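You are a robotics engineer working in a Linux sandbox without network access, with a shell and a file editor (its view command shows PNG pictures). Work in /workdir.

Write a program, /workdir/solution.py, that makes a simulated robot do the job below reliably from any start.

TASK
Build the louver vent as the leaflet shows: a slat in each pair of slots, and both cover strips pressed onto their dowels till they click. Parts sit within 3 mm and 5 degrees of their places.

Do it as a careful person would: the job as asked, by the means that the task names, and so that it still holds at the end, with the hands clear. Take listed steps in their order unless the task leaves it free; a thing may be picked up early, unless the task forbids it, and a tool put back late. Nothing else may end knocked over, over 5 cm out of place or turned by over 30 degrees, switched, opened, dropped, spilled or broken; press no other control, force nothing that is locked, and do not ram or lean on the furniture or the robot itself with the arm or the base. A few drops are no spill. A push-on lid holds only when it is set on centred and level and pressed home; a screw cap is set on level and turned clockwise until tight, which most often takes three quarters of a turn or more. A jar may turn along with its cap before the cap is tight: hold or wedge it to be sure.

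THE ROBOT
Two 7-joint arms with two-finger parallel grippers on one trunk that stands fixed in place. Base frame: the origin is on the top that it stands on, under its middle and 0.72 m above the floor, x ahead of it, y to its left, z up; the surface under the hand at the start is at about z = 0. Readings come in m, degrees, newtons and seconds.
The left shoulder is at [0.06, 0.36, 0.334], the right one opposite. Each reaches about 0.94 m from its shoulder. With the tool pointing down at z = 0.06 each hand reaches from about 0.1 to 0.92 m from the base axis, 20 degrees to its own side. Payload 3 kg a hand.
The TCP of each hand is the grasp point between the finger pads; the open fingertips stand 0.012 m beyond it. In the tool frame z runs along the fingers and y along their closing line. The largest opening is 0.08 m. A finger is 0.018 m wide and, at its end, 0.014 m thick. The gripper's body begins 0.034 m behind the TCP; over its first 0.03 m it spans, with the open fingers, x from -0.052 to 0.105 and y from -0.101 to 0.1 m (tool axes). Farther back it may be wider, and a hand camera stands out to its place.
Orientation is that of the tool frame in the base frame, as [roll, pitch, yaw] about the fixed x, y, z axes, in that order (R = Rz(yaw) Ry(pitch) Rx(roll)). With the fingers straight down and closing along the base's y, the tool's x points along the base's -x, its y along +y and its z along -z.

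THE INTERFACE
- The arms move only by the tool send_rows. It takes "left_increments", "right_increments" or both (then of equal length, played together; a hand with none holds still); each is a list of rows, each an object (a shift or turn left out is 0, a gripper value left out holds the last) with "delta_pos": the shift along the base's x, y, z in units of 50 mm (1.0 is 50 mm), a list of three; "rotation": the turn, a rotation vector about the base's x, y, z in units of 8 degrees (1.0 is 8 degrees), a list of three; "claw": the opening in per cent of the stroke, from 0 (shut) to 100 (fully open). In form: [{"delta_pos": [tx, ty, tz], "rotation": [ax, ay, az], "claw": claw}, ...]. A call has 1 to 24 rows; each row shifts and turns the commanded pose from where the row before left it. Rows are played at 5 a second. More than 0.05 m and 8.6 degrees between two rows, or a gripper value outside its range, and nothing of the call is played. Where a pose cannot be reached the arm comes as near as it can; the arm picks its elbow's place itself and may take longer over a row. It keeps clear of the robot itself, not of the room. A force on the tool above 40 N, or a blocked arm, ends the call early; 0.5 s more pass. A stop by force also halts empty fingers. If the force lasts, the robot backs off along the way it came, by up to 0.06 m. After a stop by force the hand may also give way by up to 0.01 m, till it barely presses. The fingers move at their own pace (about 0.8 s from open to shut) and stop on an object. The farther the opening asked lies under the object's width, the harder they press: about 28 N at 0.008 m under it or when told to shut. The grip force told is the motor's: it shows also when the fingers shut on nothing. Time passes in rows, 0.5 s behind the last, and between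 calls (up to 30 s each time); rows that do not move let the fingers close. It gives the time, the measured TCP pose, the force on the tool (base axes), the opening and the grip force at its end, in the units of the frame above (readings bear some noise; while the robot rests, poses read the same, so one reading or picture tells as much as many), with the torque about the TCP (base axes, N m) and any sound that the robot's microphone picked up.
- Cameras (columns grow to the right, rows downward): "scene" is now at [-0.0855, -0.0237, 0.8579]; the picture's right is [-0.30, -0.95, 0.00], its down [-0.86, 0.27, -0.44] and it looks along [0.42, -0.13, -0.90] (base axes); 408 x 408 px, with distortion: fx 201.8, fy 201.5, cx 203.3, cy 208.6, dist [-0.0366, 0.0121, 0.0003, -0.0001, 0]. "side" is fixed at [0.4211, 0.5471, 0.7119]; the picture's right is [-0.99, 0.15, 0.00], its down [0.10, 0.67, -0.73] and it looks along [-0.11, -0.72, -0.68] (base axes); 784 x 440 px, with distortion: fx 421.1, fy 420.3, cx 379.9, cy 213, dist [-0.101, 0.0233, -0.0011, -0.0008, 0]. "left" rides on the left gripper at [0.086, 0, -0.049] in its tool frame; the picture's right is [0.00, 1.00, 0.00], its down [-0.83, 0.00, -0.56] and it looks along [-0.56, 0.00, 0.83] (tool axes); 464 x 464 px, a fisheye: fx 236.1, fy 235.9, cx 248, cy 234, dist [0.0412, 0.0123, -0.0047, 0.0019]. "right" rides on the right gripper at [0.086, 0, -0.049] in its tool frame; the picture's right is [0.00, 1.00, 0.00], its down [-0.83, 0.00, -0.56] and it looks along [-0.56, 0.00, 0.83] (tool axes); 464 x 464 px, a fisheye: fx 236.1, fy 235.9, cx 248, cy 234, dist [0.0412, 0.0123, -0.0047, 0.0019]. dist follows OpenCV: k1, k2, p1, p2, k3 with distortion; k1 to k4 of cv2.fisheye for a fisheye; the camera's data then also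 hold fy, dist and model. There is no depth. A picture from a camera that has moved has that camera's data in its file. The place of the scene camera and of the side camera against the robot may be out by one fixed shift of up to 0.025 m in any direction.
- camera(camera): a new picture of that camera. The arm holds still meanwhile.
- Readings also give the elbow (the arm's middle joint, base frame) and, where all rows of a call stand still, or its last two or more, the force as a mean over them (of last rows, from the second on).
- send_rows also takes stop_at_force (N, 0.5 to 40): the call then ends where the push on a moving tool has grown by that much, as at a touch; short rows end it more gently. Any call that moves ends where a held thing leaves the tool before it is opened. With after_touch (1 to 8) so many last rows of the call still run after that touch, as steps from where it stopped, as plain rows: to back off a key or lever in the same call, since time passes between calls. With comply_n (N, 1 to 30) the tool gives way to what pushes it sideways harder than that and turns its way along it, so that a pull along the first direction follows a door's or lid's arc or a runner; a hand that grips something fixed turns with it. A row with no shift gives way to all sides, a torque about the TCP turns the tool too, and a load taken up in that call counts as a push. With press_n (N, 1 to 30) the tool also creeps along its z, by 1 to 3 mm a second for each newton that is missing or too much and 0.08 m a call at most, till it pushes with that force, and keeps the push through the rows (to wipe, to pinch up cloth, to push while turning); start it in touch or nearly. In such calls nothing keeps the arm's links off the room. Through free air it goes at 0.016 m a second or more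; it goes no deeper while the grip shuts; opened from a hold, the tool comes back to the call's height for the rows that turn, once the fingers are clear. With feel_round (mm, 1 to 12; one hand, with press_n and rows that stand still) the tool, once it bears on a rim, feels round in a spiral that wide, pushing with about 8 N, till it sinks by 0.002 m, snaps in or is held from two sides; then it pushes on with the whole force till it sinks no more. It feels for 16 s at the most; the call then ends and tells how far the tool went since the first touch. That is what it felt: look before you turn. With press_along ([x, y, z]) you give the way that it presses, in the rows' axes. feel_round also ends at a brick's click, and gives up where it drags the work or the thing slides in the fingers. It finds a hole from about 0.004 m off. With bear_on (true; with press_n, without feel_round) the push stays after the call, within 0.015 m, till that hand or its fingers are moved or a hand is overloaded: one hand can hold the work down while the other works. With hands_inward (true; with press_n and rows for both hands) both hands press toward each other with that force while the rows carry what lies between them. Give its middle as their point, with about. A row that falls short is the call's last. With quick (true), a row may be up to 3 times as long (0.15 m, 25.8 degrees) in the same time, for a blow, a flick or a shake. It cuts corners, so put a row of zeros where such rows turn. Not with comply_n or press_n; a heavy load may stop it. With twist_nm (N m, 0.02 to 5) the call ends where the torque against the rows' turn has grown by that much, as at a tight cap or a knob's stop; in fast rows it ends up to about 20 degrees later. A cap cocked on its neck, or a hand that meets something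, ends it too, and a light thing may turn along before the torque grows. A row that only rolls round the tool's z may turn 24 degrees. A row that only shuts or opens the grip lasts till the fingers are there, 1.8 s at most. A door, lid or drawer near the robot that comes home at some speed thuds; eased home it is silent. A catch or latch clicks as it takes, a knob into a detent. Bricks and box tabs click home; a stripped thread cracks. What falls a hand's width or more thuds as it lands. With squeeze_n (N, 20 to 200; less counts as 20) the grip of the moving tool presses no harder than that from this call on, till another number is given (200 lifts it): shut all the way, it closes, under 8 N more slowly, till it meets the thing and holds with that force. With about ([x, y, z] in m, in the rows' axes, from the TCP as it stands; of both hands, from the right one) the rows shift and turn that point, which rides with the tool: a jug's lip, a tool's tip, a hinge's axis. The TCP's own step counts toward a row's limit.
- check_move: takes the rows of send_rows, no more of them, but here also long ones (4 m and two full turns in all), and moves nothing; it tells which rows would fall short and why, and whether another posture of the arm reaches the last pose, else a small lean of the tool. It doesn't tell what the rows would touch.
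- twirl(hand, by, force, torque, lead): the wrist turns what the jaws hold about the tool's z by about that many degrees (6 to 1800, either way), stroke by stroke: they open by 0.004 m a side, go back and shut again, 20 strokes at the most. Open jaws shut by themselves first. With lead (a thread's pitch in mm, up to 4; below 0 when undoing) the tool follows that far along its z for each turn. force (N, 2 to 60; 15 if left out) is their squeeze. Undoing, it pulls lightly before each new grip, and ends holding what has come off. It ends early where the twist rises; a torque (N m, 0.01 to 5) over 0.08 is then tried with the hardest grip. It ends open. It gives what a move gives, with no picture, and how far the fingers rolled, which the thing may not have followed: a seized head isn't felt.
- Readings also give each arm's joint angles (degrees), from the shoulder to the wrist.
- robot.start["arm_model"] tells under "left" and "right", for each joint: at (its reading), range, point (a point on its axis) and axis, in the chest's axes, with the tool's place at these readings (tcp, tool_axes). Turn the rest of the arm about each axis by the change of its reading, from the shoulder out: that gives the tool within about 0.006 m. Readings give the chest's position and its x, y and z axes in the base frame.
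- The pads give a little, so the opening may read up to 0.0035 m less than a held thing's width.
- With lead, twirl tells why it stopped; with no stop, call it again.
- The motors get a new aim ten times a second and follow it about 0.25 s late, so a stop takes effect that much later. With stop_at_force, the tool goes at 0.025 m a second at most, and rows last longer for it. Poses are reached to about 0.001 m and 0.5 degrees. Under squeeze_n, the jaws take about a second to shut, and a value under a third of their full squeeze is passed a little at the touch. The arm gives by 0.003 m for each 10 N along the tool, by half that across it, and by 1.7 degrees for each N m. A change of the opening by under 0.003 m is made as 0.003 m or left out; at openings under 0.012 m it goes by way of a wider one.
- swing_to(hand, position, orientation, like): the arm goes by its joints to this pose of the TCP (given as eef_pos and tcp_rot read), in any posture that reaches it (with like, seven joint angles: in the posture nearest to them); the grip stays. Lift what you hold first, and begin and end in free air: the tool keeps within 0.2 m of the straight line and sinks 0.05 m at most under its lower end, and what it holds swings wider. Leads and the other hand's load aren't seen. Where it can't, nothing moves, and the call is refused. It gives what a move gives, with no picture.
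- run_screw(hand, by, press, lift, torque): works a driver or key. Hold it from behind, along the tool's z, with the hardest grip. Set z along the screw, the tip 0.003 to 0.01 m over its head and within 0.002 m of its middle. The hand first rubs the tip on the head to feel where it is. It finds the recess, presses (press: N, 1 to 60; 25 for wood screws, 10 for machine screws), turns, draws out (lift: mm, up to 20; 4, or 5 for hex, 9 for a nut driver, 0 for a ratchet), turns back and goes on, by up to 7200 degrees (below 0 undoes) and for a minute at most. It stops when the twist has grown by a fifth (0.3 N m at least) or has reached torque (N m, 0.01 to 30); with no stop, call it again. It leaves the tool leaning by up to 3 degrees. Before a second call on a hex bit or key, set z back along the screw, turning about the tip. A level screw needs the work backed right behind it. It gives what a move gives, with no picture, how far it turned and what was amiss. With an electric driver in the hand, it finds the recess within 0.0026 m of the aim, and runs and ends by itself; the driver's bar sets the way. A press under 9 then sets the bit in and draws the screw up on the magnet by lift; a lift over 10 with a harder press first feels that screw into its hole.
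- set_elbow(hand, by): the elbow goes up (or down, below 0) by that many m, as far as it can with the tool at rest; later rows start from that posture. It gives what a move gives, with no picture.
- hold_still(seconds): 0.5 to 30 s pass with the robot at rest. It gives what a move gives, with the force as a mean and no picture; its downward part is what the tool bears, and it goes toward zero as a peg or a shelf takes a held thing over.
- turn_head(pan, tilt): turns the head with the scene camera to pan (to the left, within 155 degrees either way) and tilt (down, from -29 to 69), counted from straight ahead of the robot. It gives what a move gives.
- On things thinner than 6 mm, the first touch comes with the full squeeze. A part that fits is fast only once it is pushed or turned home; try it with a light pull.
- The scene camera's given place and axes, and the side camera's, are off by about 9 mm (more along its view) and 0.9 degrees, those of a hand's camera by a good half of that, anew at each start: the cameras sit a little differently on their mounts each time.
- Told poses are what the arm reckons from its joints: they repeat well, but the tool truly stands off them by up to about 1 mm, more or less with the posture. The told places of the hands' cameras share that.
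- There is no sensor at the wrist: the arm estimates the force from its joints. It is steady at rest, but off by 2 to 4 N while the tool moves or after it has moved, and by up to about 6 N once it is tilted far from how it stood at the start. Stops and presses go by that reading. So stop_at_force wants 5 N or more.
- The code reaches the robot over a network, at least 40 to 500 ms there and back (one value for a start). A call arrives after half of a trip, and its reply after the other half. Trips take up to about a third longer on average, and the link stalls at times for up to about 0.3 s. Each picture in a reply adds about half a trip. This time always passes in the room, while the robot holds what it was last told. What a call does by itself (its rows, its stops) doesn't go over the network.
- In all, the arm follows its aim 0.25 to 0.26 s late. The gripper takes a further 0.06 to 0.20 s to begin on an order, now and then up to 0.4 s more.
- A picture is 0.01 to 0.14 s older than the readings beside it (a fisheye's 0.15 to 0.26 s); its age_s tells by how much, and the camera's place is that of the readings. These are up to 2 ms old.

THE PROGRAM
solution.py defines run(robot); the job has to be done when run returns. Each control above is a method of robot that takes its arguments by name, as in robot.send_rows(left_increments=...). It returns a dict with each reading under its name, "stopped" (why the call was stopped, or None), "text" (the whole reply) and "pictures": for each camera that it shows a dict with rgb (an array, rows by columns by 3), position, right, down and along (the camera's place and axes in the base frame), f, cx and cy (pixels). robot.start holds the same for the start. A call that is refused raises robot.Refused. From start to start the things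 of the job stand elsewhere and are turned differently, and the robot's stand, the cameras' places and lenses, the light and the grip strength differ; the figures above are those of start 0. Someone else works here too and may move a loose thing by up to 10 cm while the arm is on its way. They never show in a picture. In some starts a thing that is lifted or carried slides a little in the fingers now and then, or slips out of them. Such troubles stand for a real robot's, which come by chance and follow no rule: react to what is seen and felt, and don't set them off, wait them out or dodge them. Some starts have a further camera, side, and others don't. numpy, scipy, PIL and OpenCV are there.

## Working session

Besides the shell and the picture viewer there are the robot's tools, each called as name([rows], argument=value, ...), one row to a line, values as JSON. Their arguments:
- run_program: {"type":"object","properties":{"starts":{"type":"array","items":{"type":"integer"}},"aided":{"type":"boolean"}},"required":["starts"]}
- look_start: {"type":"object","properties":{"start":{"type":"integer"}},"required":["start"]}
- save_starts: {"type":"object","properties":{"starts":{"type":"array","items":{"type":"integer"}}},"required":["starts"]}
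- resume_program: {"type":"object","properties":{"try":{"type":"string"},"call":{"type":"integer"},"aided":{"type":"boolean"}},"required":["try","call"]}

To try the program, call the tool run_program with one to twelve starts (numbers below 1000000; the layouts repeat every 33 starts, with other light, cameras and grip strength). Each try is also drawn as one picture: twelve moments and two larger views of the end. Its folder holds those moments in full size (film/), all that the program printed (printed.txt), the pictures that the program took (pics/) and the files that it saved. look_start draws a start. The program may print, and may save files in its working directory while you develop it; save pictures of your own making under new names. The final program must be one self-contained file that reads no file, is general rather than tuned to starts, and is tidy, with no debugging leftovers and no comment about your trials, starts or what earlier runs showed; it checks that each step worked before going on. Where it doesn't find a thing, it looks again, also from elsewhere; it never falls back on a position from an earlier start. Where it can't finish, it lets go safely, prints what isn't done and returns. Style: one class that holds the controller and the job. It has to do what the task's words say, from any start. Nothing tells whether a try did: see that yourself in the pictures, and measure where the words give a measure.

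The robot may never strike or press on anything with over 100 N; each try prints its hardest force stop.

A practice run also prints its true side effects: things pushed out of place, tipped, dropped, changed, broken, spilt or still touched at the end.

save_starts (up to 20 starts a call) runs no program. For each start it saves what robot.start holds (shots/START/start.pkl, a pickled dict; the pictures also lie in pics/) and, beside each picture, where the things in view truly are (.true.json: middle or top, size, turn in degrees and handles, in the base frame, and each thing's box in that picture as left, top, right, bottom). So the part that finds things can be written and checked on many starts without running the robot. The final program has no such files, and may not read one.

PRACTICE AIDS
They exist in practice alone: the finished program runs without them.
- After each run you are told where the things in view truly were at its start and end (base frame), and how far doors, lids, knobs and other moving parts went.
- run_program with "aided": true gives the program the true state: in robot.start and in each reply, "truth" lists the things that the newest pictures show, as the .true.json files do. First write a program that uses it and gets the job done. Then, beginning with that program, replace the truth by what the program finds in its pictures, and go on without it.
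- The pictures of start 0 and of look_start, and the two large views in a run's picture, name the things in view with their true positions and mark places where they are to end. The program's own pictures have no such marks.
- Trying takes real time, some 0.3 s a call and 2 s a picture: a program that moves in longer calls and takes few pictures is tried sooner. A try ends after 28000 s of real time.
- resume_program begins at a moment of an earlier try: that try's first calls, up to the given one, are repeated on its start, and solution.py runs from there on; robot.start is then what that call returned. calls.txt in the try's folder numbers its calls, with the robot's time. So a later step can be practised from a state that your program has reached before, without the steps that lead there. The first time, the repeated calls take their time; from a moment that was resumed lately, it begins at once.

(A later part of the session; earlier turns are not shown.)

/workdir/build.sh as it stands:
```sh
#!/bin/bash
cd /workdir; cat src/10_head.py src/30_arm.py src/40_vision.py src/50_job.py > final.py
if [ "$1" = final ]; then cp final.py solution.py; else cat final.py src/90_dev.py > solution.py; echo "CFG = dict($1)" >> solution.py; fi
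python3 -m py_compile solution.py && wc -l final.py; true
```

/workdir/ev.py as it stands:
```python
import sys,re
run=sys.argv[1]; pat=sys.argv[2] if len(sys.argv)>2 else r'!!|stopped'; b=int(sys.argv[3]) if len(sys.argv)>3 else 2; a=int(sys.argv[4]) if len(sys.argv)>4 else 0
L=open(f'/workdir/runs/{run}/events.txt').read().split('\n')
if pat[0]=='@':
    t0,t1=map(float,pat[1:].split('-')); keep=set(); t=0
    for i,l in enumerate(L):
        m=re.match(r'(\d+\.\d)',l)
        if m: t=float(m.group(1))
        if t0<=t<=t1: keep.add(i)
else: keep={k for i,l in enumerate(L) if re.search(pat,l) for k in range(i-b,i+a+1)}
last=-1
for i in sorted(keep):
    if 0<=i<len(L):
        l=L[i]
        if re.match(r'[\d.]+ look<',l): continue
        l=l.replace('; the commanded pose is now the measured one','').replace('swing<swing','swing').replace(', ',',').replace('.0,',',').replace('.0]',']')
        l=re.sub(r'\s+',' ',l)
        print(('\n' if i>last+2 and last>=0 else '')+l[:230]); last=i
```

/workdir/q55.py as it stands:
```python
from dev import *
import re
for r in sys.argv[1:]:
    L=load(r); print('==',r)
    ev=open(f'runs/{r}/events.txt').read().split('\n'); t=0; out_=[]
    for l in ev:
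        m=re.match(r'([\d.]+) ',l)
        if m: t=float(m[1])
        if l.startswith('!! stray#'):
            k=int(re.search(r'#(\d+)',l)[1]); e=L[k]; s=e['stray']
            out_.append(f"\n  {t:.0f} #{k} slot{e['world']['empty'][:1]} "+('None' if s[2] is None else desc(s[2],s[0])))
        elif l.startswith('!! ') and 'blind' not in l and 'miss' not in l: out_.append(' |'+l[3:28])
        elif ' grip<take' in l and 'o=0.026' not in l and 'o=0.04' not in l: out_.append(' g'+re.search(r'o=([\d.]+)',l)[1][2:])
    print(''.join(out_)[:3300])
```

```bash
cd /workdir; for r in 166 167 168 171 172; do echo "== $r"; python3 ev.py 054_start$r 'insert_slat x|slat_is_home x' 9 0 | cut -c1-165; done
```

```text
== 166
252.9 look#28 slat_is_home left
 fit n=390 met=0.83 [-0.2 0.6 -0.2] [-0.1 -0. -0. ]
254.1 grip<slat_is_home<build_slats l [443.9,71.1,125.4] [150.1,-0.4,-179.7] F=[0.4,-2.1,1.7] o=0.0 q=[61,20,-18,126,-18,58,56] 
255.5 move<slat_is_home<build_slats l [444.4,56.7,88.9] [-179.9,0,-179.9] F=[1.7,-0.5,0.8] o=0.0 q=[48,17,-9,139,6,24,34] 
259.3 move<slat_is_home<build_slats l [443.7,57,48.6] [179.9,-0.1,-179.8] F=[-1.1,-0.3,1.9] o=0.0 q=[48,23,-9,138,10,19,31] 
260.9 move<slat_is_home<build_slats l [444.6,71.3,126.8] [150.2,-0.3,-179.7] F=[-0.8,-0.1,1.2] o=0.0 q=[65,20,-22,126,-16,58,55] 
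261.8 look#29 slat_is_home left
 fit n=390 met=0.84 [-0.4 0.5 -0. ] [-0.1 0. 0.1]
!! slat_is_home x
== 167
331.8 look#34 present right
 fit n=112 met=1.00 [ 0.1 -0.1 6. ] [-0. -1. 0.2]
 fit n=112 met=1.00 [ 0.1 -0. 0.7] [-0. -0.2 -0. ]
332.8 move<present<insert_slat r [454.7,18,93.2] [149,-5.9,-176.1] F=[0.7,0.1,-0.4] o=0.0051 q=[16,24,25,131,56,22,-16] 
333.6 look#35 present right
 fit n=112 met=1.00 [ 0.1 -0. -0. ] [-0. -0.3 -0. ]
 fit n=112 met=1.00 [ 0. 0. -0.] [-0. -0.1 -0. ]
!! insert_slat x
== 168
135.0 move<draw_out<take l [458.8,-251.5,67.1] [179.7,0.1,-179.7] F=[-0.3,1.3,0.1] o=0.0051 q=[57,52,0,79,0,49,57] 
136.4 move<withdraw<bring l [446.4,-252.1,105.8] [179.7,0.2,-179.7] F=[-0.7,-0.4,0] o=0.0051 q=[58,47,0,82,0,51,58] 
138.2 move<sweep<<genexpr> l [445.6,-138.4,105.9] [150,-0.1,-179.8] F=[-2.2,-0.4,1.8] o=0.0051 q=[63,46,-7,83,-11,78,61] 
139.9 move<sweep<<genexpr> l [445.6,-44.9,105.7] [150.1,-0.1,-179.8] F=[-0.7,-1.3,0.6] o=0.0051 q=[60,33,-9,105,-14,66,60] 
141.1 move<bring<insert_slat l [445.4,-45,85.8] [150,-0.1,-179.8] F=[-1.4,-2,1.5] o=0.0051 q=[60,36,-9,105,-14,65,60] 
142.1 look#16 present left
 fit n=112 met=0.85 [-0.3 0.5 5.4] [-0. -0.2 0.3]
 fit n=112 met=0.85 [0. 0. 0.2] [-0. 0. -0.]
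!! insert_slat x

300.7 look#29 present left
 fit n=112 met=0.41 [-0. 0.2 3.1] [-0. -0.1 0.3]
 fit n=112 met=0.36 [0. 0.1 2.5] [-0. -0.2 0. ]
 fit n=112 met=0.41 [-0. 0.2 3.1] [-0. -0.1 0.3]
305.0 move<present<insert_slat l [444.5,-25.5,93] [148,-0.1,-179.7] F=[-1.4,-0.3,0.6] o=0.0047 q=[60,34,-10,107,-15,66,60] 
306.0 look#30 present left
 fit n=112 met=0.75 [-0. 0. 0.] [-0. 0.1 -0. ]
 fit n=112 met=0.76 [-0. -0. 0.1] [0. 0.1 0. ]
!! insert_slat x

454.7 move<draw_out<take r [348.6,356.3,67.3] [179.9,0,162.4] F=[-0.3,1,-1.5] o=0.0051 q=[67,61,2,62,-2,57,87] 
456.1 move<withdraw<bring r [348.7,356.7,104.5] [179.9,0,162.4] F=[-0.8,0.2,-1.7] o=0.0051 q=[67,58,2,63,-2,60,86] 
458.1 move<sweep<<genexpr> r [445.1,281.5,104.8] [150.1,-0.2,179.9] F=[1.3,0.7,-1.4] o=0.0051 q=[39,47,22,97,9,14,43] 
461.1 move<sweep<<genexpr> r [445.5,11.7,105.1] [149.9,0.1,-179.8] F=[0.5,0.9,-1.6] o=0.0051 q=[-14,32,53,141,15,2,16] 
462.2 move<bring<insert_slat r [445.6,11.5,85.2] [149.9,0.1,-179.8] F=[0.5,0.2,-1.4] o=0.0051 q=[-11,34,50,140,14,0,15] 
463.3 look#43 present right
 fit n=112 met=0.97 [0.2 0.1 4.6] [ 0. 0.1 -0.2]
 fit n=112 met=0.93 [-0.1 0. 0.4] [-0. 0.2 -0. ]
!! insert_slat x
== 171
 fit n=390 met=0.98 [-0.1 0.3 -0.4] [-0. -0.1 -0.1]
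298.7 move<settle<enter_slots l [444.8,-39.7,75.9] [150.2,-3.3,-178.1] F=[-0.9,0.1,1.3] o=0.0051 q=[36,38,16,103,-26,70,68] 
300.1 move<settle<enter_slots l [445.4,-39.3,75.6] [149.9,-3.6,-177.8] F=[-1.2,-1.4,1.5] o=0.0051 q=[36,38,16,102,-26,70,68] 
301.4 move<settle<enter_slots l [445.3,-39.3,75.6] [149.9,-3.6,-177.8] F=[0,0,0] o=0.0051 q=[36,38,16,102,-26,70,68] 
302.8 move<settle<enter_slots l [445.1,-39.7,75.5] [149.9,-3.6,-177.8] F=[-1.2,-1.3,1.5] o=0.0051 q=[36,38,16,102,-26,70,68] 
 load -1.21
306.4 move<enter_slots<insert_slat l [445.6,-31.1,61.8] [150.2,0.1,-179.8] F=[-0.6,-2.2,6] o=0.0051 q=[37,38,15,106,-30,65,71] 
 load -6.14
307.8 move<enter_slots<insert_slat l [444.9,-42,80.4] [150.2,0.1,-179.9] F=[-0.5,-1.1,1.3] o=0.0051 q=[38,36,15,105,-29,68,70] 
!! insert_slat x
== 172
249.3 move<draw_out<take l [410.8,372.2,67.5] [-179.8,-5.9,166.4] F=[-0.9,0.5,-0.9] o=0.0054 q=[-2,7,0,160,-4,19,-12] 
250.6 move<withdraw<bring l [410.2,371.9,104.8] [-179.8,-6,166.4] F=[0.8,0,1] o=0.0054 q=[-2,-1,0,161,-3,26,-13] 
252.3 move<sweep<<genexpr> l [457.5,281.3,105.1] [150.9,-4.9,-177.8] F=[1.8,3.1,0.5] o=0.0054 q=[11,10,8,144,-37,48,50] 
254.9 move<sweep<<genexpr> l [454.5,39.6,105] [151,-5.4,-177.7] F=[3,2,1.8] o=0.0052 q=[27,28,18,116,-26,66,63] 
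255.8 move<bring<insert_slat l [454.9,40.5,86.3] [151,-5.3,-177.7] F=[4.4,1.5,1.2] o=0.0052 q=[27,30,17,115,-27,64,64] 
256.7 look#25 present left
 fit n=112 met=0.85 [-0.2 -0.2 4.5] [ 0.3 -0.7 0.2]
 fit n=112 met=0.88 [ 0.1 -0. 0.6] [ 0.1 -0.1 -0. ]
!! insert_slat x

343.6 move<draw_out<take l [411,371.6,67.4] [-179.9,-6,166.2] F=[1.1,0.3,1.1] o=0.0052 q=[-3,7,1,160,-5,19,-11] 
345.0 move<withdraw<bring l [410.5,371.5,104.9] [-179.8,-6,166.2] F=[2.1,1.1,-0.7] o=0.0052 q=[-3,-1,1,161,-3,26,-12] 
346.7 move<sweep<<genexpr> l [457.5,281,105.1] [150.9,-4.9,-178.1] F=[0.1,2.1,0.7] o=0.0052 q=[10,10,9,144,-37,48,50] 
349.2 move<sweep<<genexpr> l [454.5,39.6,104.9] [150.9,-5.4,-177.9] F=[1.1,1.2,1.6] o=0.0052 q=[26,28,19,116,-27,67,63] 
350.2 move<bring<insert_slat l [454.8,39.7,86] [150.9,-5.4,-177.9] F=[1.6,0.8,2.7] o=0.0052 q=[26,30,18,115,-28,65,64] 
351.1 look#35 present left
 fit n=112 met=0.84 [ 0.2 -0.2 4.6] [ 0.3 -0.8 0.2]
 fit n=112 met=0.90 [ 0.1 -0. 0.6] [ 0.1 -0.1 -0. ]
!! insert_slat x
```

```bash
cd /workdir && python3 q55.py 054_start166 054_start168 054_start171 054_start172 054_start180 2>&1 | cut -c1-220 | head -40; python3 ev.py 054_start171 '@288-345' | grep -v "look_round" | cut -c1-160; python3 q57.py 054 | tail -12
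```

```text
== 054_start166
 g0053 g0053 g0053 g0053 g0053 |slat_is_home x
  284 #33 slot[4] [446.8,68.4,20.3] yaw1.3 pitch2.2 roll-43.8 g0051 g0053 g0053 g0053 g0252 g0252
== 054_start168
 g0051 g0055 |insert_slat x
  186 #20 slot[1] [458.2,-254.1,32.4] yaw0.3 pitch-0.3 roll-84.1 g0055 g0055 |insert_slat x
  346 #34 slot[2] [459.3,-293.7,31.8] yaw0.2 pitch-0.1 roll-83.2 g0055 g0051 |insert_slat x
  502 #47 slot[3] [348.6,358.3,33.1] yaw-18.0 pitch-0.9 roll-82.3 g0051 g0051 g0051 g0055 g0051 g0055 g025 g025
== 054_start171
 g0051 g0051 g0051 g0051 g0051 g0051 |insert_slat x
  346 #32 slot[5] [493.9,350.8,32.1] yaw-26.7 pitch0.3 roll-84.4 g0051 g0051 g0051 g0051 g025 g025
== 054_start172
 g0054 g0054 g0054 g0054 g0054 |insert_slat x
  293 #29 slot[4] [401.3,375.6,31.3] yaw-13.5 pitch-0.1 roll-84.9 g0054 |insert_slat x
  388 #39 slot[4] [399.9,375.7,30.8] yaw-13.0 pitch0.4 roll-84.4 g0054 g0054 g0054 g0054 g0054 g0254 |SLIP
  673 #63 slot[] [172.7,-115.4,6.0] yaw51.6 pitch0.0 roll0.0 g0254 g0254
== 054_start180
 g0055 g0055 g0055 g0055 g0055 g0055 g0055 g0055 g0051 g0254 |drag g025
289.0 move<draw_out<take l [493.4,349.5,67.1] [180,0.1,153.7] F=[0.3,-0.7,0] o=0.0051 q=[1,14,0,149,0,16,-25] 
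290.7 move<withdraw<bring l [445.2,349.7,105] [180,0.1,153.7] F=[0.2,0,-1] o=0.0051 q=[1,2,0,159,0,19,-25] 
292.6 move<sweep<<genexpr> l [444,180.8,105.3] [150.1,0.2,179.7] F=[-0.5,0.1,1.5] o=0.0051 q=[23,13,10,139,-36,51,61] 
295.0 move<sweep<<genexpr> l [444.2,-33.8,104.7] [150,0.1,179.8] F=[-2.4,-2,1.7] o=0.0051 q=[37,33,16,107,-29,69,69] 
295.9 move<bring<insert_slat l [444.9,-32.9,85.8] [150.1,0.1,179.8] F=[-2.2,-1.1,0.8] o=0.0051 q=[37,35,16,107,-29,68,70] 
296.9 look#28 present left
 fit n=112 met=0.97 [ 0.5 -0.1 -0.1] [0. 0. 0.]
 fit n=112 met=0.97 [-0. -0. -0.] [0. 0. 0.]
 fit n=390 met=0.98 [-0.1 0.3 -0.4] [-0. -0.1 -0.1]
298.7 move<settle<enter_slots l [444.8,-39.7,75.9] [150.2,-3.3,-178.1] F=[-0.9,0.1,1.3] o=0.0051 q=[36,38,16,103,-26,70,68] 
300.1 move<settle<enter_slots l [445.4,-39.3,75.6] [149.9,-3.6,-177.8] F=[-1.2,-1.4,1.5] o=0.0051 q=[36,38,16,102,-26,70,68] 
301.4 move<settle<enter_slots l [445.3,-39.3,75.6] [149.9,-3.6,-177.8] F=[0,0,0] o=0.0051 q=[36,38,16,102,-26,70,68] 
302.8 move<settle<enter_slots l [445.1,-39.7,75.5] [149.9,-3.6,-177.8] F=[-1.2,-1.3,1.5] o=0.0051 q=[36,38,16,102,-26,70,68] 
 load -1.21
306.4 move<enter_slots<insert_slat l [445.6,-31.1,61.8] [150.2,0.1,-179.8] F=[-0.6,-2.2,6] o=0.0051 q=[37,38,15,106,-30,65,71] 
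 load -6.14
307.8 move<enter_slots<insert_slat l [444.9,-42,80.4] [150.2,0.1,-179.9] F=[-0.5,-1.1,1.3] o=0.0051 q=[38,36,15,105,-29,68,70] 
!! insert_slat x
308.9 move<withdraw<bring l [444.6,-42.1,105.2] [150.2,0.2,-179.8] F=[-1.7,-2.5,0.7] o=0.0051 q=[38,34,16,105,-28,70,69] 
312.5 move<sweep<<genexpr> l [493,348.2,104.3] [180,0,153.8] F=[0.2,-1.3,-1.8] o=0.0051 q=[-8,8,9,150,-3,22,-22] 
313.5 move<bring<lay_down l [493.7,348.1,82.5] [180,0,153.9] F=[0.5,-1,1.2] o=0.0051 q=[-8,12,8,150,-5,19,-21] 
314.8 move<settle<lay_down l [493.3,348.2,82.7] [180,0,153.9] F=[0,0,0.6] o=0.0051 q=[-8,12,8,150,-5,19,-21] 
316.2 move<settle<lay_down l [493.8,349,82.4] [180,0,153.9] F=[-1.2,0.3,0.3] o=0.0051 q=[-8,12,8,150,-5,19,-21] 
317.6 move<settle<lay_down l [494.1,349.1,81.6] [180,0,153.4] F=[-0.6,-0.8,-0.7] o=0.0051 q=[-8,12,8,150,-6,19,-21] 
319.0 move<settle<lay_down l [494.1,349.1,82.5] [180,0,153.4] F=[-1,-0.7,-1] o=0.0051 q=[-8,12,8,150,-5,19,-21] 
321.8 move<lay_down<build_slats l [495.1,349.9,50.2] [180,0.1,153.4] F=[0.9,-0.1,0.4] o=0.0051 q=[-7,18,6,148,-8,14,-20] ["stopped in row 10 (left hand): the fo
323.0 grip<lay_down<build_slats l [494,350.1,50] [180,0.1,153.4] F=[0.7,-0.6,0.8] o=0.0261 q=[-7,18,6,148,-8,14,-19] 
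332.9 move<withdraw<travel l [445,350.1,219.7] [-179.8,-19.8,179.9] F=[0.1,0.1,-0.5] o=0.08 q=[-1,-7,2,142,1,65,0] 
338.9 move<withdraw<travel l [445.2,460.2,159.7] [-179.8,-19.8,179.9] F=[0.3,1,0.4] o=0.08 q=[-13,2,0,142,-5,55,-9] 
054_start165 347.2 r F [ 1.8 -1.1 -3.9] d [-6.3  0.2 13.7] q6 38 off 0 load 4.9 
054_start166 82.6 l F [-1.1 -0.  -3. ] d [ 0.2 -0.1 16. ] q6 65 off 0 load 4.5 
054_start166 187.4 l F [-1.8  0.2 -3.2] d [-0.4  0.  16.6] q6 56 off 0 load 3.7 
054_start166 226.2 l F [-3.   1.7 -2.5] d [-0.9 -0.4 17.4] q6 54 off 0 load 2.0 WEDGE PUSH 
054_start167 455.4 r F [-1.9  1.3 -0.7] d [-1.9 -0.5 16.7] q6 15 off 0 load 0.9 PUSH 
054_start168 261.6 l F [ 1.7  1.4 -3. ] d [-0.5  0.1 16.9] q6 63 off 0 load 3.0 
054_start171 302.8 l F [-0.6  1.5 -4.4] d [-0.5  0.7 16.2] q6 65 off 0 load 4.9 ABORT 
054_start172 180.2 l F [-1.3  2.5 -5.6] d [-1.1 -0.3 17.4] q6 59 off 0 load 3.6 
054_start172 218.7 l F [ 0.8  0.7 -3.6] d [-2.5 -0.3 16.2] q6 53 off 0 load 3.2 
054_start173 368.6 r F [-0.5 -0.9 -0.3] d [-5.6 -0.  15.3] q6 33 off 0 load 0.8 PUSH 
054_start174 160.2 r F [-0.4 -0.2 -1.4] d [-0.1 -0.  17.8] q6 6 off 0 load 0.8 PUSH 
054_start175 388.8 r F [-0.8  3.3 -3.1] d [-0.6  0.4 16.8] q6 16 off 0 load 3.2 
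```

```bash
cd /workdir && ./build.sh 'limit=3500,slat=0.25,strip=0.4,seed=12'
```

```text
1483 final.py
```

run_program(starts=[110,112,113,115,117,118,119,121,122,127])

```text
start 110: the program ran to its end; ended at 914 s after 498 calls; force stops 0; side effects: none; picture: runs/055_start110/film.png
truly, at the start (base frame, m): louver slat middle [0.441, 0.414, 0.031], turned -86.0 degrees; louver slat middle [0.444, 0.375, 0.031], turned -86.0 degrees; louver slat middle [0.447, 0.335, 0.031], turned -86.0 degrees; louver slat middle [0.449, 0.295, 0.031], turned -86.0 degrees; louver slat middle [0.347, -0.325, 0.031], turned -60.0 degrees; louver slat middle [0.367, -0.36, 0.031], turned -60.0 degrees; louver slat middle [0.387, -0.394, 0.031], turned -60.0 degrees; louver slat middle [0.407, -0.429, 0.031], turned -60.0 degrees; louver slat middle [0.428, -0.464, 0.031], turned -60.0 degrees; cover strip middle [0.257, 0.154, 0.006], turned -86.0 degrees; cover strip middle [0.131, -0.144, 0.006], turned 101.0 degrees; leaflet middle [0.689, 0.034, 0.133], turned -87.0 degrees; slat stand middle [0.387, -0.394, 0.012], turned 30.0 degrees; folding rule middle [0.73, -0.5, 0.017], turned -80.0 degrees; louver frame middle [0.445, -0.03, 0.023], turned -90.0 degrees; slat stand middle [0.445, 0.355, 0.012], turned 4.0 degrees
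truly, at the end (base frame, m): louver slat middle [0.445, 0.027, 0.02], turned -90.0 degrees; louver slat middle [0.445, -0.001, 0.02], turned -90.0 degrees; louver slat middle [0.445, -0.057, 0.02], turned -90.0 degrees; louver slat middle [0.445, -0.085, 0.02], turned -90.0 degrees; louver slat middle [0.446, -0.141, 0.02], turned -90.0 degrees; louver slat middle [0.446, -0.113, 0.02], turned -90.0 degrees; louver slat middle [0.445, 0.083, 0.02], turned -90.0 degrees; louver slat middle [0.446, 0.055, 0.02], turned -90.0 degrees; louver slat middle [0.445, -0.029, 0.02], turned -90.0 degrees; cover strip middle [0.528, -0.03, 0.042], turned -90.0 degrees; cover strip middle [0.362, -0.029, 0.042], turned 90.0 degrees
empty [] covers 2 forced 3 207s sweep x; 207s insert_slat x

start 112: the program ran to its end; ended at 902 s after 600 calls; force stops 0; side effects: none; picture: runs/055_start112/film.png
truly, at the start (base frame, m): louver slat middle [0.446, 0.392, 0.031], turned -123.0 degrees; louver slat middle [0.425, 0.358, 0.031], turned -123.0 degrees; louver slat middle [0.403, 0.325, 0.031], turned -123.0 degrees; louver slat middle [0.381, 0.291, 0.031], turned -123.0 degrees; louver slat middle [0.365, -0.302, 0.031], turned -70.0 degrees; louver slat middle [0.379, -0.34, 0.031], turned -70.0 degrees; louver slat middle [0.392, -0.377, 0.031], turned -70.0 degrees; louver slat middle [0.406, -0.415, 0.031], turned -70.0 degrees; louver slat middle [0.419, -0.453, 0.031], turned -70.0 degrees; cover strip middle [0.102, 0.014, 0.006], turned 96.0 degrees; cover strip middle [0.232, 0.147, 0.006], turned -107.0 degrees; leaflet middle [0.693, 0.014, 0.133], turned -93.0 degrees; louver frame middle [0.445, -0.03, 0.023], turned -90.0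 degrees; folding rule middle [0.73, -0.5, 0.017], turned -80.0 degrees; slat stand middle [0.392, -0.377, 0.012], turned 20.0 degrees; slat stand middle [0.414, 0.342, 0.012], turned -33.0 degrees
truly, at the end (base frame, m): louver slat middle [0.446, 0.055, 0.02], turned -90.0 degrees; louver slat middle [0.446, 0.083, 0.02], turned -90.0 degrees; louver slat middle [0.445, -0.001, 0.02], turned -90.0 degrees; louver slat middle [0.445, -0.029, 0.02], turned -90.0 degrees; louver slat middle [0.446, -0.141, 0.02], turned -90.0 degrees; louver slat middle [0.445, -0.113, 0.02], turned -90.0 degrees; louver slat middle [0.446, 0.027, 0.02], turned -90.0 degrees; louver slat middle [0.445, -0.085, 0.02], turned -90.0 degrees; louver slat middle [0.445, -0.057, 0.02], turned -90.0 degrees; cover strip middle [0.362, -0.03, 0.042], turned -90.0 degrees; cover strip middle [0.528, -0.029, 0.042], turned -90.0 degrees
empty [] covers 2 forced 3 95s insert_slat x; 156s take x; 208s hand_over x; 254s take x; 566s sweep x; 566s insert_slat x; 667s insert_slat x; 781s locate_strip x

start 113: the program ran to its end; ended at 1585 s after 1090 calls; force stops 6, the hardest at 40 N; side effects: none; picture: runs/055_start113/film.png
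truly, at the start (base frame, m): louver slat middle [0.32, 0.319, 0.031], turned -50.0 degrees; louver slat middle [0.346, 0.288, 0.031], turned -50.0 degrees; louver slat middle [0.371, 0.258, 0.031], turned -50.0 degrees; louver slat middle [0.397, 0.227, 0.031], turned -50.0 degrees; louver slat middle [0.404, -0.386, 0.031], turned -112.0 degrees; louver slat middle [0.389, -0.423, 0.031], turned -112.0 degrees; louver slat middle [0.374, -0.46, 0.031], turned -112.0 degrees; louver slat middle [0.359, -0.497, 0.031], turned -112.0 degrees; louver slat middle [0.344, -0.534, 0.031], turned -112.0 degrees; cover strip middle [0.13, -0.061, 0.006], turned 68.0 degrees; cover strip middle [0.264, -0.13, 0.006], turned -88.0 degrees; leaflet middle [0.71, -0.051, 0.133], turned -95.0 degrees; slat stand middle [0.374, -0.46, 0.012], turned -22.0 degrees; louver frame middle [0.445, -0.08, 0.023], turned -90.0 degrees; folding rule middle [0.73, -0.55, 0.017], turned -80.0 degrees; slat stand middle [0.359, 0.273, 0.012], turned 40.0 degrees
truly, at the end (base frame, m): louver slat middle [0.445, -0.079, 0.02], turned -90.0 degrees; louver slat middle [0.445, -0.107, 0.02], turned -90.0 degrees; louver slat middle [0.445, -0.135, 0.02], turned -90.0 degrees; louver slat middle [0.446, -0.163, 0.02], turned 90.0 degrees; louver slat middle [0.445, -0.191, 0.02], turned -90.0 degrees; louver slat middle [0.446, -0.051, 0.02], turned -90.0 degrees; louver slat middle [0.445, 0.005, 0.02], turned 90.0 degrees; louver slat middle [0.445, -0.023, 0.02], turned -90.0 degrees; louver slat middle [0.445, 0.033, 0.02], turned 90.0 degrees; cover strip middle [0.362, -0.079, 0.042], turned 90.0 degrees; cover strip middle [0.528, -0.079, 0.042], turned -90.0 degrees
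empty [] covers 2 forced 7 118s sweep x; 118s insert_slat x; 265s insert_slat x; 436s sweep x; 436s insert_slat x; 458s drag; 490s drag; 552s HIT grip<take<fetch

start 115: the program ran to its end; ended at 1906 s after 1232 calls; force stops 1, the hardest at 40 N; side effects: none; picture: runs/055_start115/film.png
truly, at the start (base frame, m): louver slat middle [0.333, 0.329, 0.031], turned -90.0 degrees; louver slat middle [0.333, 0.289, 0.031], turned -90.0 degrees; louver slat middle [0.332, 0.249, 0.031], turned -90.0 degrees; louver slat middle [0.332, 0.209, 0.031], turned -90.0 degrees; louver slat middle [0.479, -0.369, 0.031], turned -64.0 degrees; louver slat middle [0.496, -0.405, 0.031], turned -64.0 degrees; louver slat middle [0.514, -0.441, 0.031], turned -64.0 degrees; louver slat middle [0.532, -0.477, 0.031], turned -64.0 degrees; louver slat middle [0.549, -0.513, 0.031], turned -64.0 degrees; cover strip middle [0.235, -0.216, 0.006], turned 81.0 degrees; cover strip middle [0.079, -0.085, 0.006], turned 87.0 degrees; leaflet middle [0.704, -0.074, 0.133], turned -93.0 degrees; louver frame middle [0.445, -0.08, 0.023], turned -90.0 degrees; slat stand middle [0.514, -0.441, 0.012], turned 26.0 degrees; folding rule middle [0.73, -0.55, 0.017], turned -80.0 degrees; slat stand middle [0.332, 0.269, 0.012], turned 0.0 degrees
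truly, at the end (base frame, m): louver slat middle [0.445, -0.051, 0.02], turned -90.0 degrees; louver slat middle [0.445, -0.079, 0.02], turned -90.0 degrees; louver slat middle [0.445, 0.033, 0.02], turned -90.0 degrees; louver slat middle [0.445, -0.135, 0.02], turned -90.0 degrees; louver slat middle [0.445, -0.023, 0.02], turned -90.0 degrees; louver slat middle [0.444, 0.005, 0.02], turned 90.0 degrees; louver slat middle [0.445, -0.107, 0.02], turned -90.0 degrees; louver slat middle [0.444, -0.191, 0.02], turned -90.0 degrees; louver slat middle [0.445, -0.163, 0.02], turned -90.0 degrees; cover strip middle [0.528, -0.08, 0.042], turned 90.0 degrees; cover strip middle [0.362, -0.079, 0.042], turned -90.0 degrees
empty [] covers 2 forced 5 132s insert_slat x; 177s take x; 222s take x; 246s drag; 306s travel x; 349s take x; 371s drag; 440s take x

start 117: the program ran to its end; ended at 602 s after 459 calls; force stops 0; side effects: none; picture: runs/055_start117/film.png
truly, at the start (base frame, m): louver slat middle [0.568, 0.331, 0.031], turned -105.0 degrees; louver slat middle [0.557, 0.292, 0.031], turned -105.0 degrees; louver slat middle [0.546, 0.254, 0.031], turned -105.0 degrees; louver slat middle [0.536, 0.215, 0.031], turned -105.0 degrees; louver slat middle [0.432, -0.343, 0.031], turned -122.0 degrees; louver slat middle [0.411, -0.377, 0.031], turned -122.0 degrees; louver slat middle [0.39, -0.411, 0.031], turned -122.0 degrees; louver slat middle [0.37, -0.445, 0.031], turned -122.0 degrees; louver slat middle [0.349, -0.479, 0.031], turned -122.0 degrees; cover strip middle [0.144, 0.034, 0.006], turned 113.0 degrees; cover strip middle [0.257, -0.104, 0.006], turned -90.0 degrees; slat stand middle [0.39, -0.411, 0.012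], turned -32.0 degrees; louver frame middle [0.445, -0.03, 0.023], turned -90.0 degrees; slat stand middle [0.552, 0.273, 0.012], turned -15.0 degrees; leaflet middle [0.7, -0.127, 0.133], turned -89.0 degrees; folding rule middle [0.73, -0.5, 0.017], turned -80.0 degrees
truly, at the end (base frame, m): louver slat middle [0.445, -0.029, 0.02], turned -90.0 degrees; louver slat middle [0.445, -0.057, 0.02], turned -90.0 degrees; louver slat middle [0.446, -0.113, 0.02], turned -90.0 degrees; louver slat middle [0.445, -0.141, 0.02], turned -90.0 degrees; louver slat middle [0.445, -0.085, 0.02], turned -90.0 degrees; louver slat middle [0.445, -0.001, 0.02], turned -90.0 degrees; louver slat middle [0.445, 0.027, 0.02], turned -90.0 degrees; louver slat middle [0.445, 0.055, 0.02], turned -90.0 degrees; louver slat middle [0.445, 0.083, 0.02], turned -90.0 degrees; cover strip middle [0.362, -0.029, 0.042], turned 90.0 degrees; cover strip middle [0.528, -0.029, 0.042], turned -90.0 degrees
empty [] covers 2 forced 2

start 118: the program ran to its end; ended at 635 s after 465 calls; force stops 0; side effects: none; picture: runs/055_start118/film.png
truly, at the start (base frame, m): louver slat middle [0.509, 0.356, 0.031], turned -52.0 degrees; louver slat middle [0.534, 0.325, 0.031], turned -52.0 degrees; louver slat middle [0.558, 0.293, 0.031], turned -52.0 degrees; louver slat middle [0.583, 0.261, 0.031], turned -52.0 degrees; louver slat middle [0.437, -0.292, 0.031], turned -112.0 degrees; louver slat middle [0.422, -0.329, 0.031], turned -112.0 degrees; louver slat middle [0.407, -0.366, 0.031], turned -112.0 degrees; louver slat middle [0.392, -0.403, 0.031], turned -112.0 degrees; louver slat middle [0.378, -0.44, 0.031], turned -112.0 degrees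; cover strip middle [0.148, 0.057, 0.006], turned 94.0 degrees; cover strip middle [0.276, 0.035, 0.006], turned 85.0 degrees; leaflet middle [0.701, -0.045, 0.133], turned -86.0 degrees; slat stand middle [0.407, -0.366, 0.012], turned -22.0 degrees; louver frame middle [0.445, -0.03, 0.023], turned -90.0 degrees; slat stand middle [0.546, 0.309, 0.012], turned 38.0 degrees; folding rule middle [0.73, -0.5, 0.017], turned -80.0 degrees
truly, at the end (base frame, m): louver slat middle [0.445, -0.002, 0.02], turned -90.0 degrees; louver slat middle [0.445, -0.03, 0.02], turned -90.0 degrees; louver slat middle [0.445, -0.058, 0.02], turned -90.0 degrees; louver slat middle [0.445, 0.026, 0.02], turned -90.0 degrees; louver slat middle [0.444, -0.142, 0.02], turned 90.0 degrees; louver slat middle [0.444, -0.114, 0.02], turned -90.0 degrees; louver slat middle [0.445, -0.086, 0.02], turned -90.0 degrees; louver slat middle [0.445, 0.054, 0.02], turned -90.0 degrees; louver slat middle [0.445, 0.082, 0.02], turned -90.0 degrees; cover strip middle [0.362, -0.029, 0.042], turned 90.0 degrees; cover strip middle [0.528, -0.03, 0.042], turned 90.0 degrees
empty [] covers 2 forced 2 85s sweep x; 85s insert_slat x

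start 119: the program ran to its end; ended at 1024 s after 737 calls; force stops 0; side effects: none; picture: runs/055_start119/film.png
truly, at the start (base frame, m): louver slat middle [0.39, 0.451, 0.031], turned -120.0 degrees; louver slat middle [0.37, 0.416, 0.031], turned -120.0 degrees; louver slat middle [0.351, 0.381, 0.031], turned -120.0 degrees; louver slat middle [0.331, 0.346, 0.031], turned -120.0 degrees; louver slat middle [0.412, -0.229, 0.031], turned -82.0 degrees; louver slat middle [0.417, -0.269, 0.031], turned -82.0 degrees; louver slat middle [0.423, -0.308, 0.031], turned -82.0 degrees; louver slat middle [0.428, -0.348, 0.031], turned -82.0 degrees; louver slat middle [0.434, -0.387, 0.031], turned -82.0 degrees; cover strip middle [0.149, -0.022, 0.006], turned 77.0 degrees; cover strip middle [0.262, -0.073, 0.006], turned 77.0 degrees; leaflet middle [0.701, 0.09, 0.133], turned -89.0 degrees; louver frame middle [0.445, 0.07, 0.023], turned -90.0 degrees; slat stand middle [0.423, -0.308, 0.012], turned 8.0 degrees; folding rule middle [0.73, -0.4, 0.017], turned -80.0 degrees; slat stand middle [0.36, 0.399, 0.012], turned -30.0 degrees
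truly, at the end (base frame, m): louver slat middle [0.445, 0.127, 0.02], turned -90.0 degrees; louver slat middle [0.445, 0.155, 0.02], turned -90.0 degrees; louver slat middle [0.445, 0.099, 0.02], turned -90.0 degrees; louver slat middle [0.445, 0.071, 0.02], turned -90.0 degrees; louver slat middle [0.446, -0.041, 0.02], turned -90.0 degrees; louver slat middle [0.445, -0.013, 0.02], turned -90.0 degrees; louver slat middle [0.445, 0.015, 0.02], turned -90.0 degrees; louver slat middle [0.446, 0.043, 0.02], turned -90.0 degrees; louver slat middle [0.445, 0.183, 0.02], turned -90.0 degrees; cover strip middle [0.362, 0.07, 0.042], turned 90.0 degrees; cover strip middle [0.528, 0.071, 0.042], turned 90.0 degrees
empty [] covers 2 forced 7 195s insert_slat x; 321s insert_slat x; 446s sweep x; 446s insert_slat x; 674s sweep x

start 121: the program ran to its end; ended at 758 s after 557 calls; force stops 0; side effects: none; picture: runs/055_start121/film.png
truly, at the start (base frame, m): louver slat middle [0.34, 0.433, 0.031], turned -103.0 degrees; louver slat middle [0.331, 0.395, 0.031], turned -103.0 degrees; louver slat middle [0.322, 0.356, 0.031], turned -103.0 degrees; louver slat middle [0.313, 0.317, 0.031], turned -103.0 degrees; louver slat middle [0.405, -0.27, 0.031], turned -102.0 degrees; louver slat middle [0.397, -0.309, 0.031], turned -102.0 degrees; louver slat middle [0.389, -0.348, 0.031], turned -102.0 degrees; louver slat middle [0.38, -0.387, 0.031], turned -102.0 degrees; louver slat middle [0.372, -0.427, 0.031], turned -102.0 degrees; cover strip middle [0.133, 0.004, 0.006], turned -80.0 degrees; cover strip middle [0.227, 0.022, 0.006], turned -86.0 degrees; leaflet middle [0.673, 0.057, 0.133], turned -91.0 degrees; folding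 rule middle [0.68, -0.45, 0.017], turned -80.0 degrees; louver frame middle [0.395, 0.02, 0.023], turned -90.0 degrees; slat stand middle [0.326, 0.375, 0.012], turned -13.0 degrees; slat stand middle [0.389, -0.348, 0.012], turned -12.0 degrees
truly, at the end (base frame, m): louver slat middle [0.395, 0.132, 0.02], turned -90.0 degrees; louver slat middle [0.396, 0.048, 0.02], turned -90.0 degrees; louver slat middle [0.395, 0.02, 0.02], turned -90.0 degrees; louver slat middle [0.396, -0.008, 0.02], turned 90.0 degrees; louver slat middle [0.396, -0.092, 0.02], turned -90.0 degrees; louver slat middle [0.396, -0.064, 0.02], turned -90.0 degrees; louver slat middle [0.396, -0.036, 0.02], turned 90.0 degrees; louver slat middle [0.396, 0.076, 0.02], turned -90.0 degrees; louver slat middle [0.395, 0.104, 0.02], turned -90.0 degrees; cover strip middle [0.313, 0.02, 0.042], turned -90.0 degrees; cover strip middle [0.479, 0.02, 0.042], turned -90.0 degrees
empty [] covers 2 forced 5 145s sweep x; 145s insert_slat x; 259s sweep x; 259s insert_slat x; 602s locate_strip x

start 122: the program ran to its end; ended at 2249 s after 1301 calls; force stops 2, the hardest at 40 N; side effects: none; picture: runs/055_start122/film.png
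truly, at the start (base frame, m): louver slat middle [0.449, 0.447, 0.031], turned -81.0 degrees; louver slat middle [0.455, 0.408, 0.031], turned -81.0 degrees; louver slat middle [0.461, 0.368, 0.031], turned -81.0 degrees; louver slat middle [0.468, 0.329, 0.031], turned -81.0 degrees; louver slat middle [0.552, -0.279, 0.031], turned -116.0 degrees; louver slat middle [0.535, -0.315, 0.031], turned -116.0 degrees; louver slat middle [0.518, -0.351, 0.031], turned -116.0 degrees; louver slat middle [0.5, -0.387, 0.031], turned -116.0 degrees; louver slat middle [0.483, -0.423, 0.031], turned -116.0 degrees; cover strip middle [0.12, 0.001, 0.006], turned -79.0 degrees; cover strip middle [0.275, 0.091, 0.006], turned -90.0 degrees; slat stand middle [0.518, -0.351, 0.012], turned -26.0 degrees; leaflet middle [0.701, 0.081, 0.133], turned -83.0 degrees; folding rule middle [0.73, -0.45, 0.017], turned -80.0 degrees; louver frame middle [0.445, 0.02, 0.023], turned -90.0 degrees; slat stand middle [0.458, 0.388, 0.012], turned 9.0 degrees
truly, at the end (base frame, m): louver slat middle [0.446, 0.077, 0.02], turned -90.0 degrees; louver slat middle [0.492, 0.262, 0.003], turned -75.0 degrees; louver slat middle [0.446, 0.021, 0.02], turned -90.0 degrees; louver slat middle [0.464, 0.297, 0.003], turned 167.0 degrees; louver slat middle [0.445, -0.091, 0.02], turned -90.0 degrees; louver slat middle [0.446, -0.063, 0.02], turned -90.0 degrees; louver slat middle [0.446, -0.035, 0.02], turned -90.0 degrees; louver slat middle [0.446, -0.007, 0.02], turned -90.0 degrees; louver slat middle [0.446, 0.049, 0.02], turned -90.0 degrees; cover strip middle [0.12, 0.001, 0.006], turned -79.0 degrees; cover strip middle [0.275, 0.091, 0.006], turned -90.0 degrees
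Not finished, a slat would not go in.
2 slats and 2 cover strips are not in place.
empty [7, 8] covers 0 forced 3 232s insert_slat x; 286s take x; 344s take x; 446s sweep x; 446s insert_slat x; 552s sweep x; 552s insert_slat x; 586s swing failed left [0.34 0.36 0.66]

start 127: the program ran to its end; ended at 1711 s after 1267 calls; force stops 1, the hardest at 40 N; side effects: none; picture: runs/055_start127/film.png
truly, at the start (base frame, m): louver slat middle [0.099, 0.158, 0.031], turned -46.0 degrees; louver slat middle [0.127, 0.129, 0.031], turned -46.0 degrees; louver slat middle [0.155, 0.1, 0.031], turned -46.0 degrees; louver slat middle [0.182, 0.071, 0.031], turned -46.0 degrees; louver slat middle [0.571, -0.313, 0.031], turned -18.0 degrees; louver slat middle [0.609, -0.326, 0.031], turned -18.0 degrees; louver slat middle [0.647, -0.338, 0.031], turned -18.0 degrees; louver slat middle [0.685, -0.35, 0.031], turned -18.0 degrees; louver slat middle [0.723, -0.363, 0.031], turned -18.0 degrees; cover strip middle [0.123, -0.194, 0.006], turned 166.0 degrees; cover strip middle [0.314, -0.194, 0.006], turned -47.0 degrees; leaflet middle [0.618, 0.09, 0.133], turned -44.0 degrees; louver frame middle [0.407, -0.06, 0.023], turned -45.0 degrees; slat stand middle [0.647, -0.338, 0.012], turned 72.0 degrees; folding rule middle [0.94, -0.191, 0.017], turned -35.0 degrees
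truly, at the end (base frame, m): louver slat middle [0.347, 0.0, 0.02], turned -45.0 degrees; louver slat middle [0.262, 0.104, 0.011], turned 135.0 degrees; louver slat middle [0.406, -0.059, 0.02], turned -45.0 degrees; louver slat middle [0.387, -0.039, 0.02], turned -45.0 degrees; louver slat middle [0.486, -0.138, 0.02], turned -45.0 degrees; louver slat middle [0.466, -0.119, 0.02], turned -45.0 degrees; louver slat middle [0.446, -0.099, 0.02], turned -45.0 degrees; louver slat middle [0.426, -0.079, 0.02], turned 135.0 degrees; louver slat middle [0.367, -0.019, 0.02], turned -45.0 degrees; cover strip middle [0.123, -0.194, 0.006], turned 166.0 degrees; cover strip middle [0.314, -0.194, 0.006], turned -47.0 degrees
Not finished, a slat would not go in.
1 slats and 2 cover strips are not in place.
empty [8] covers 0 forced 4 86s insert_slat x; 201s insert_slat x; 306s sweep x; 306s insert_slat x; 336s swing failed left [ 0.436 -0.09   0.125]; 493s sweep x; 493s insert_slat x; 513s drag
```

```bash
cd /workdir; cat q55.py; python3 q55.py 055_start122 055_start127 2>&1 | cut -c1-200
```

```text
from dev import *
import re
for r in sys.argv[1:]:
    L=load(r); print('==',r)
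    ev=open(f'runs/{r}/events.txt').read().split('\n'); t=0; out_=[]
    for l in ev:
        m=re.match(r'([\d.]+) ',l)
        if m: t=float(m[1])
        if l.startswith('!! stray#'):
            k=int(re.search(r'#(\d+)',l)[1]); e=L[k]; s=e['stray']
            out_.append(f"\n  {t:.0f} #{k} slot{e['world']['empty'][:1]} "+('None' if s[2] is None else desc(s[2],s[0])))
        elif l.startswith('!! ') and 'blind' not in l and 'miss' not in l: out_.append(' |'+l[3:28])
        elif ' grip<take' in l and 'o=0.026' not in l and 'o=0.04' not in l: out_.append(' g'+re.search(r'o=([\d.]+)',l)[1][2:])
    print(''.join(out_)[:3300])
== 055_start122
 g0053 g0053 g0053 g0053 |forced drop |insert_slat x
  259 #26 slot[3] [447.5,-18.9,31.3] yaw-14.3 pitch13.2 roll40.1 g0078 |take x
  312 #30 slot[3] [446.6,-25.0,32.8] yaw-20.2 pitch14.9 roll41.1 g0063 |take x
  373 #34 slot[3] [447.7,-30.7,32.2] yaw-25.2 pitch13.8 roll38.0 g0082 g0053 |forced drop |sweep x |insert_slat x
  472 #41 slot[4] [447.4,289.0,11.5] yaw2.6 pitch-0.5 roll25.8 g0053 g0053 |forced drop |sweep x |insert_slat x
  574 #49 slot[5] [453.0,254.2,7.5] yaw3.2 pitch-1.2 roll13.0 |swing failed left [0.34 0 |['it found no way there;  |take x
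  632 #53 slot[5] [454.4,253.5,7.4] yaw3.9 pitch-0.1 roll13.0 |drag |HIT bear<drag<fetch_or_dr
  680 #57 slot[5] [454.4,249.9,3.0] yaw4.7 pitch0.0 roll0.0 |drag |HIT bear<drag<fetch_or_dr
  735 #61 slot[5] [448.8,288.8,11.3] yaw5.0 pitch-0.4 roll20.7 |take x
  798 #65 slot[5] [448.8,284.6,9.4] yaw6.0 pitch-1.3 roll-15.6 |take x
  856 #69 slot[5] [449.0,284.7,9.2] yaw5.8 pitch-0.9 roll-15.1 |drag
  906 #73 slot[5] None g0053 g0053
  1222 #107 slot[7] [457.9,283.9,3.0] yaw3.4 pitch0.0 roll0.0 |take x
  1280 #111 slot[7] [460.9,246.5,3.0] yaw2.3 pitch0.0 roll0.0 |drag
  1326 #115 slot[7] [471.3,251.2,6.0] yaw4.8 pitch-0.3 roll3.0 |drag
  1376 #119 slot[7] [474.4,251.5,3.0] yaw5.8 pitch0.0 roll0.0 |drag
  1434 #123 slot[7] [486.9,259.0,3.0] yaw8.7 pitch0.0 roll0.0 |take x
  1486 #127 slot[7] [486.9,258.9,3.0] yaw8.5 pitch0.0 roll0.0 |take x
  1549 #131 slot[7] [549.6,134.5,51.6] yaw-89.1 pitch-0.2 roll-49.9 g0 |take x
  1605 #135 slot[7] [464.6,293.8,6.2] yaw8.2 pitch-0.4 roll-5.0 g0 |take x
  1664 #139 slot[7] [490.2,251.5,3.0] yaw8.5 pitch0.0 roll0.0 |drag
  1724 #143 slot[7] [499.8,258.3,3.0] yaw9.1 pitch0.0 roll0.0 |take x
  1776 #147 slot[7] [499.8,258.5,3.0] yaw9.3 pitch0.0 roll0.0 |take x
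  1831 #151 slot[7] [499.6,258.6,3.0] yaw9.1 pitch0.0 roll0.0 |drag
  1887 #155 slot[7] None
  2016 #171 slot[7] None
  2144 #187 slot[7] None
== 055_start127
 g0051 |forced drop |insert_slat x
  106 #16 slot[0] [504.2,-159.0,47.1] yaw48.0 pitch2.9 roll-43.2 g0051 g0051 g0051 |forced drop |insert_slat x
  220 #26 slot[2] [647.8,-340.0,32.2] yaw72.0 pitch0.3 roll-83.0 g0051 g0051 |forced drop |sweep x |insert_slat x
  324 #38 slot[3] [429.7,-86.8,39.0] yaw37.9 pitch0.0 roll0.0 |swing failed left [ 0.436 |['it found no way there;  g0374 g0051 g0051 g0051 |forced drop |sweep x |insert_slat x
  513 #52 slot[6] [258.7,94.6,16.2] yaw50.1 pitch2.9 roll-37.5 |drag
  551 #55 slot[6] [258.8,94.8,16.6] yaw49.5 pitch1.8 roll-37.4 |take x
  590 #59 slot[6] [258.8,95.5,15.8] yaw49.8 pitch2.6 roll-37.1 |drag
  633 #62 slot[6] [257.8,96.8,14.6] yaw48.8 pitch0.6 roll-45.6 g0086 g0259 |take x
  678 #66 slot[6] [259.9,97.2,14.5] yaw46.3 pitch0.0 roll-43.8 g009 |take x
  730 #70 slot[6] None g0051 g0051
  915 #95 slot[8] [322.0,38.0,38.3] yaw43.2 pitch-3.3 roll-38.1 g0 g0259 |take x
  967 #99 slot[8] [260.5,96.9,13.7] yaw44.3 pitch-0.9 roll-43.4 g0061 |HIT grip<take<fetch |SLIP g0259 |take x
  1021 #103 slot[8] [259.8,99.8,13.7] yaw45.6 pitch0.3 roll-40.6 |drag
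  1056 #106 slot[8] [259.9,99.3,13.0] yaw45.1 pitch-1.2 roll-32.0 |drag
  1099 #109 slot[8] [261.0,100.3,13.3] yaw45.3 pitch0.4 roll-32.2 |drag
  1135 #112 slot[8] [260.7,100.1,13.1] yaw45.3 pitch-0.6 roll-31.3 |drag
  1172 #115 slot[8] [260.4,100.3,13.2] yaw45.3 pitch-0.4 roll-31.6 |drag
  1213 #118 slot[8] None
  1299 #133 slot[8] None
  1391 #148 slot[8] [262.0,99.8,13.6] yaw45.1 pitch0.1 roll-33.8 |drag
  1429 #151 slot[8] [264.9,101.8,22.4] yaw48.3 pitch8.7 roll-39.8 g0 g0259 |take x
  1476 #155 slot[8] None
  1563 #170 slot[8] [261.5,100.2,13.2] yaw45.5 pitch0.2 roll-33.5 |drag
  1605 #173 slot[8] None
  1687 #188 slot[8] [261.8,100.5,13.7] yaw45.2 pitch0.0 roll-34.0 |drag
```

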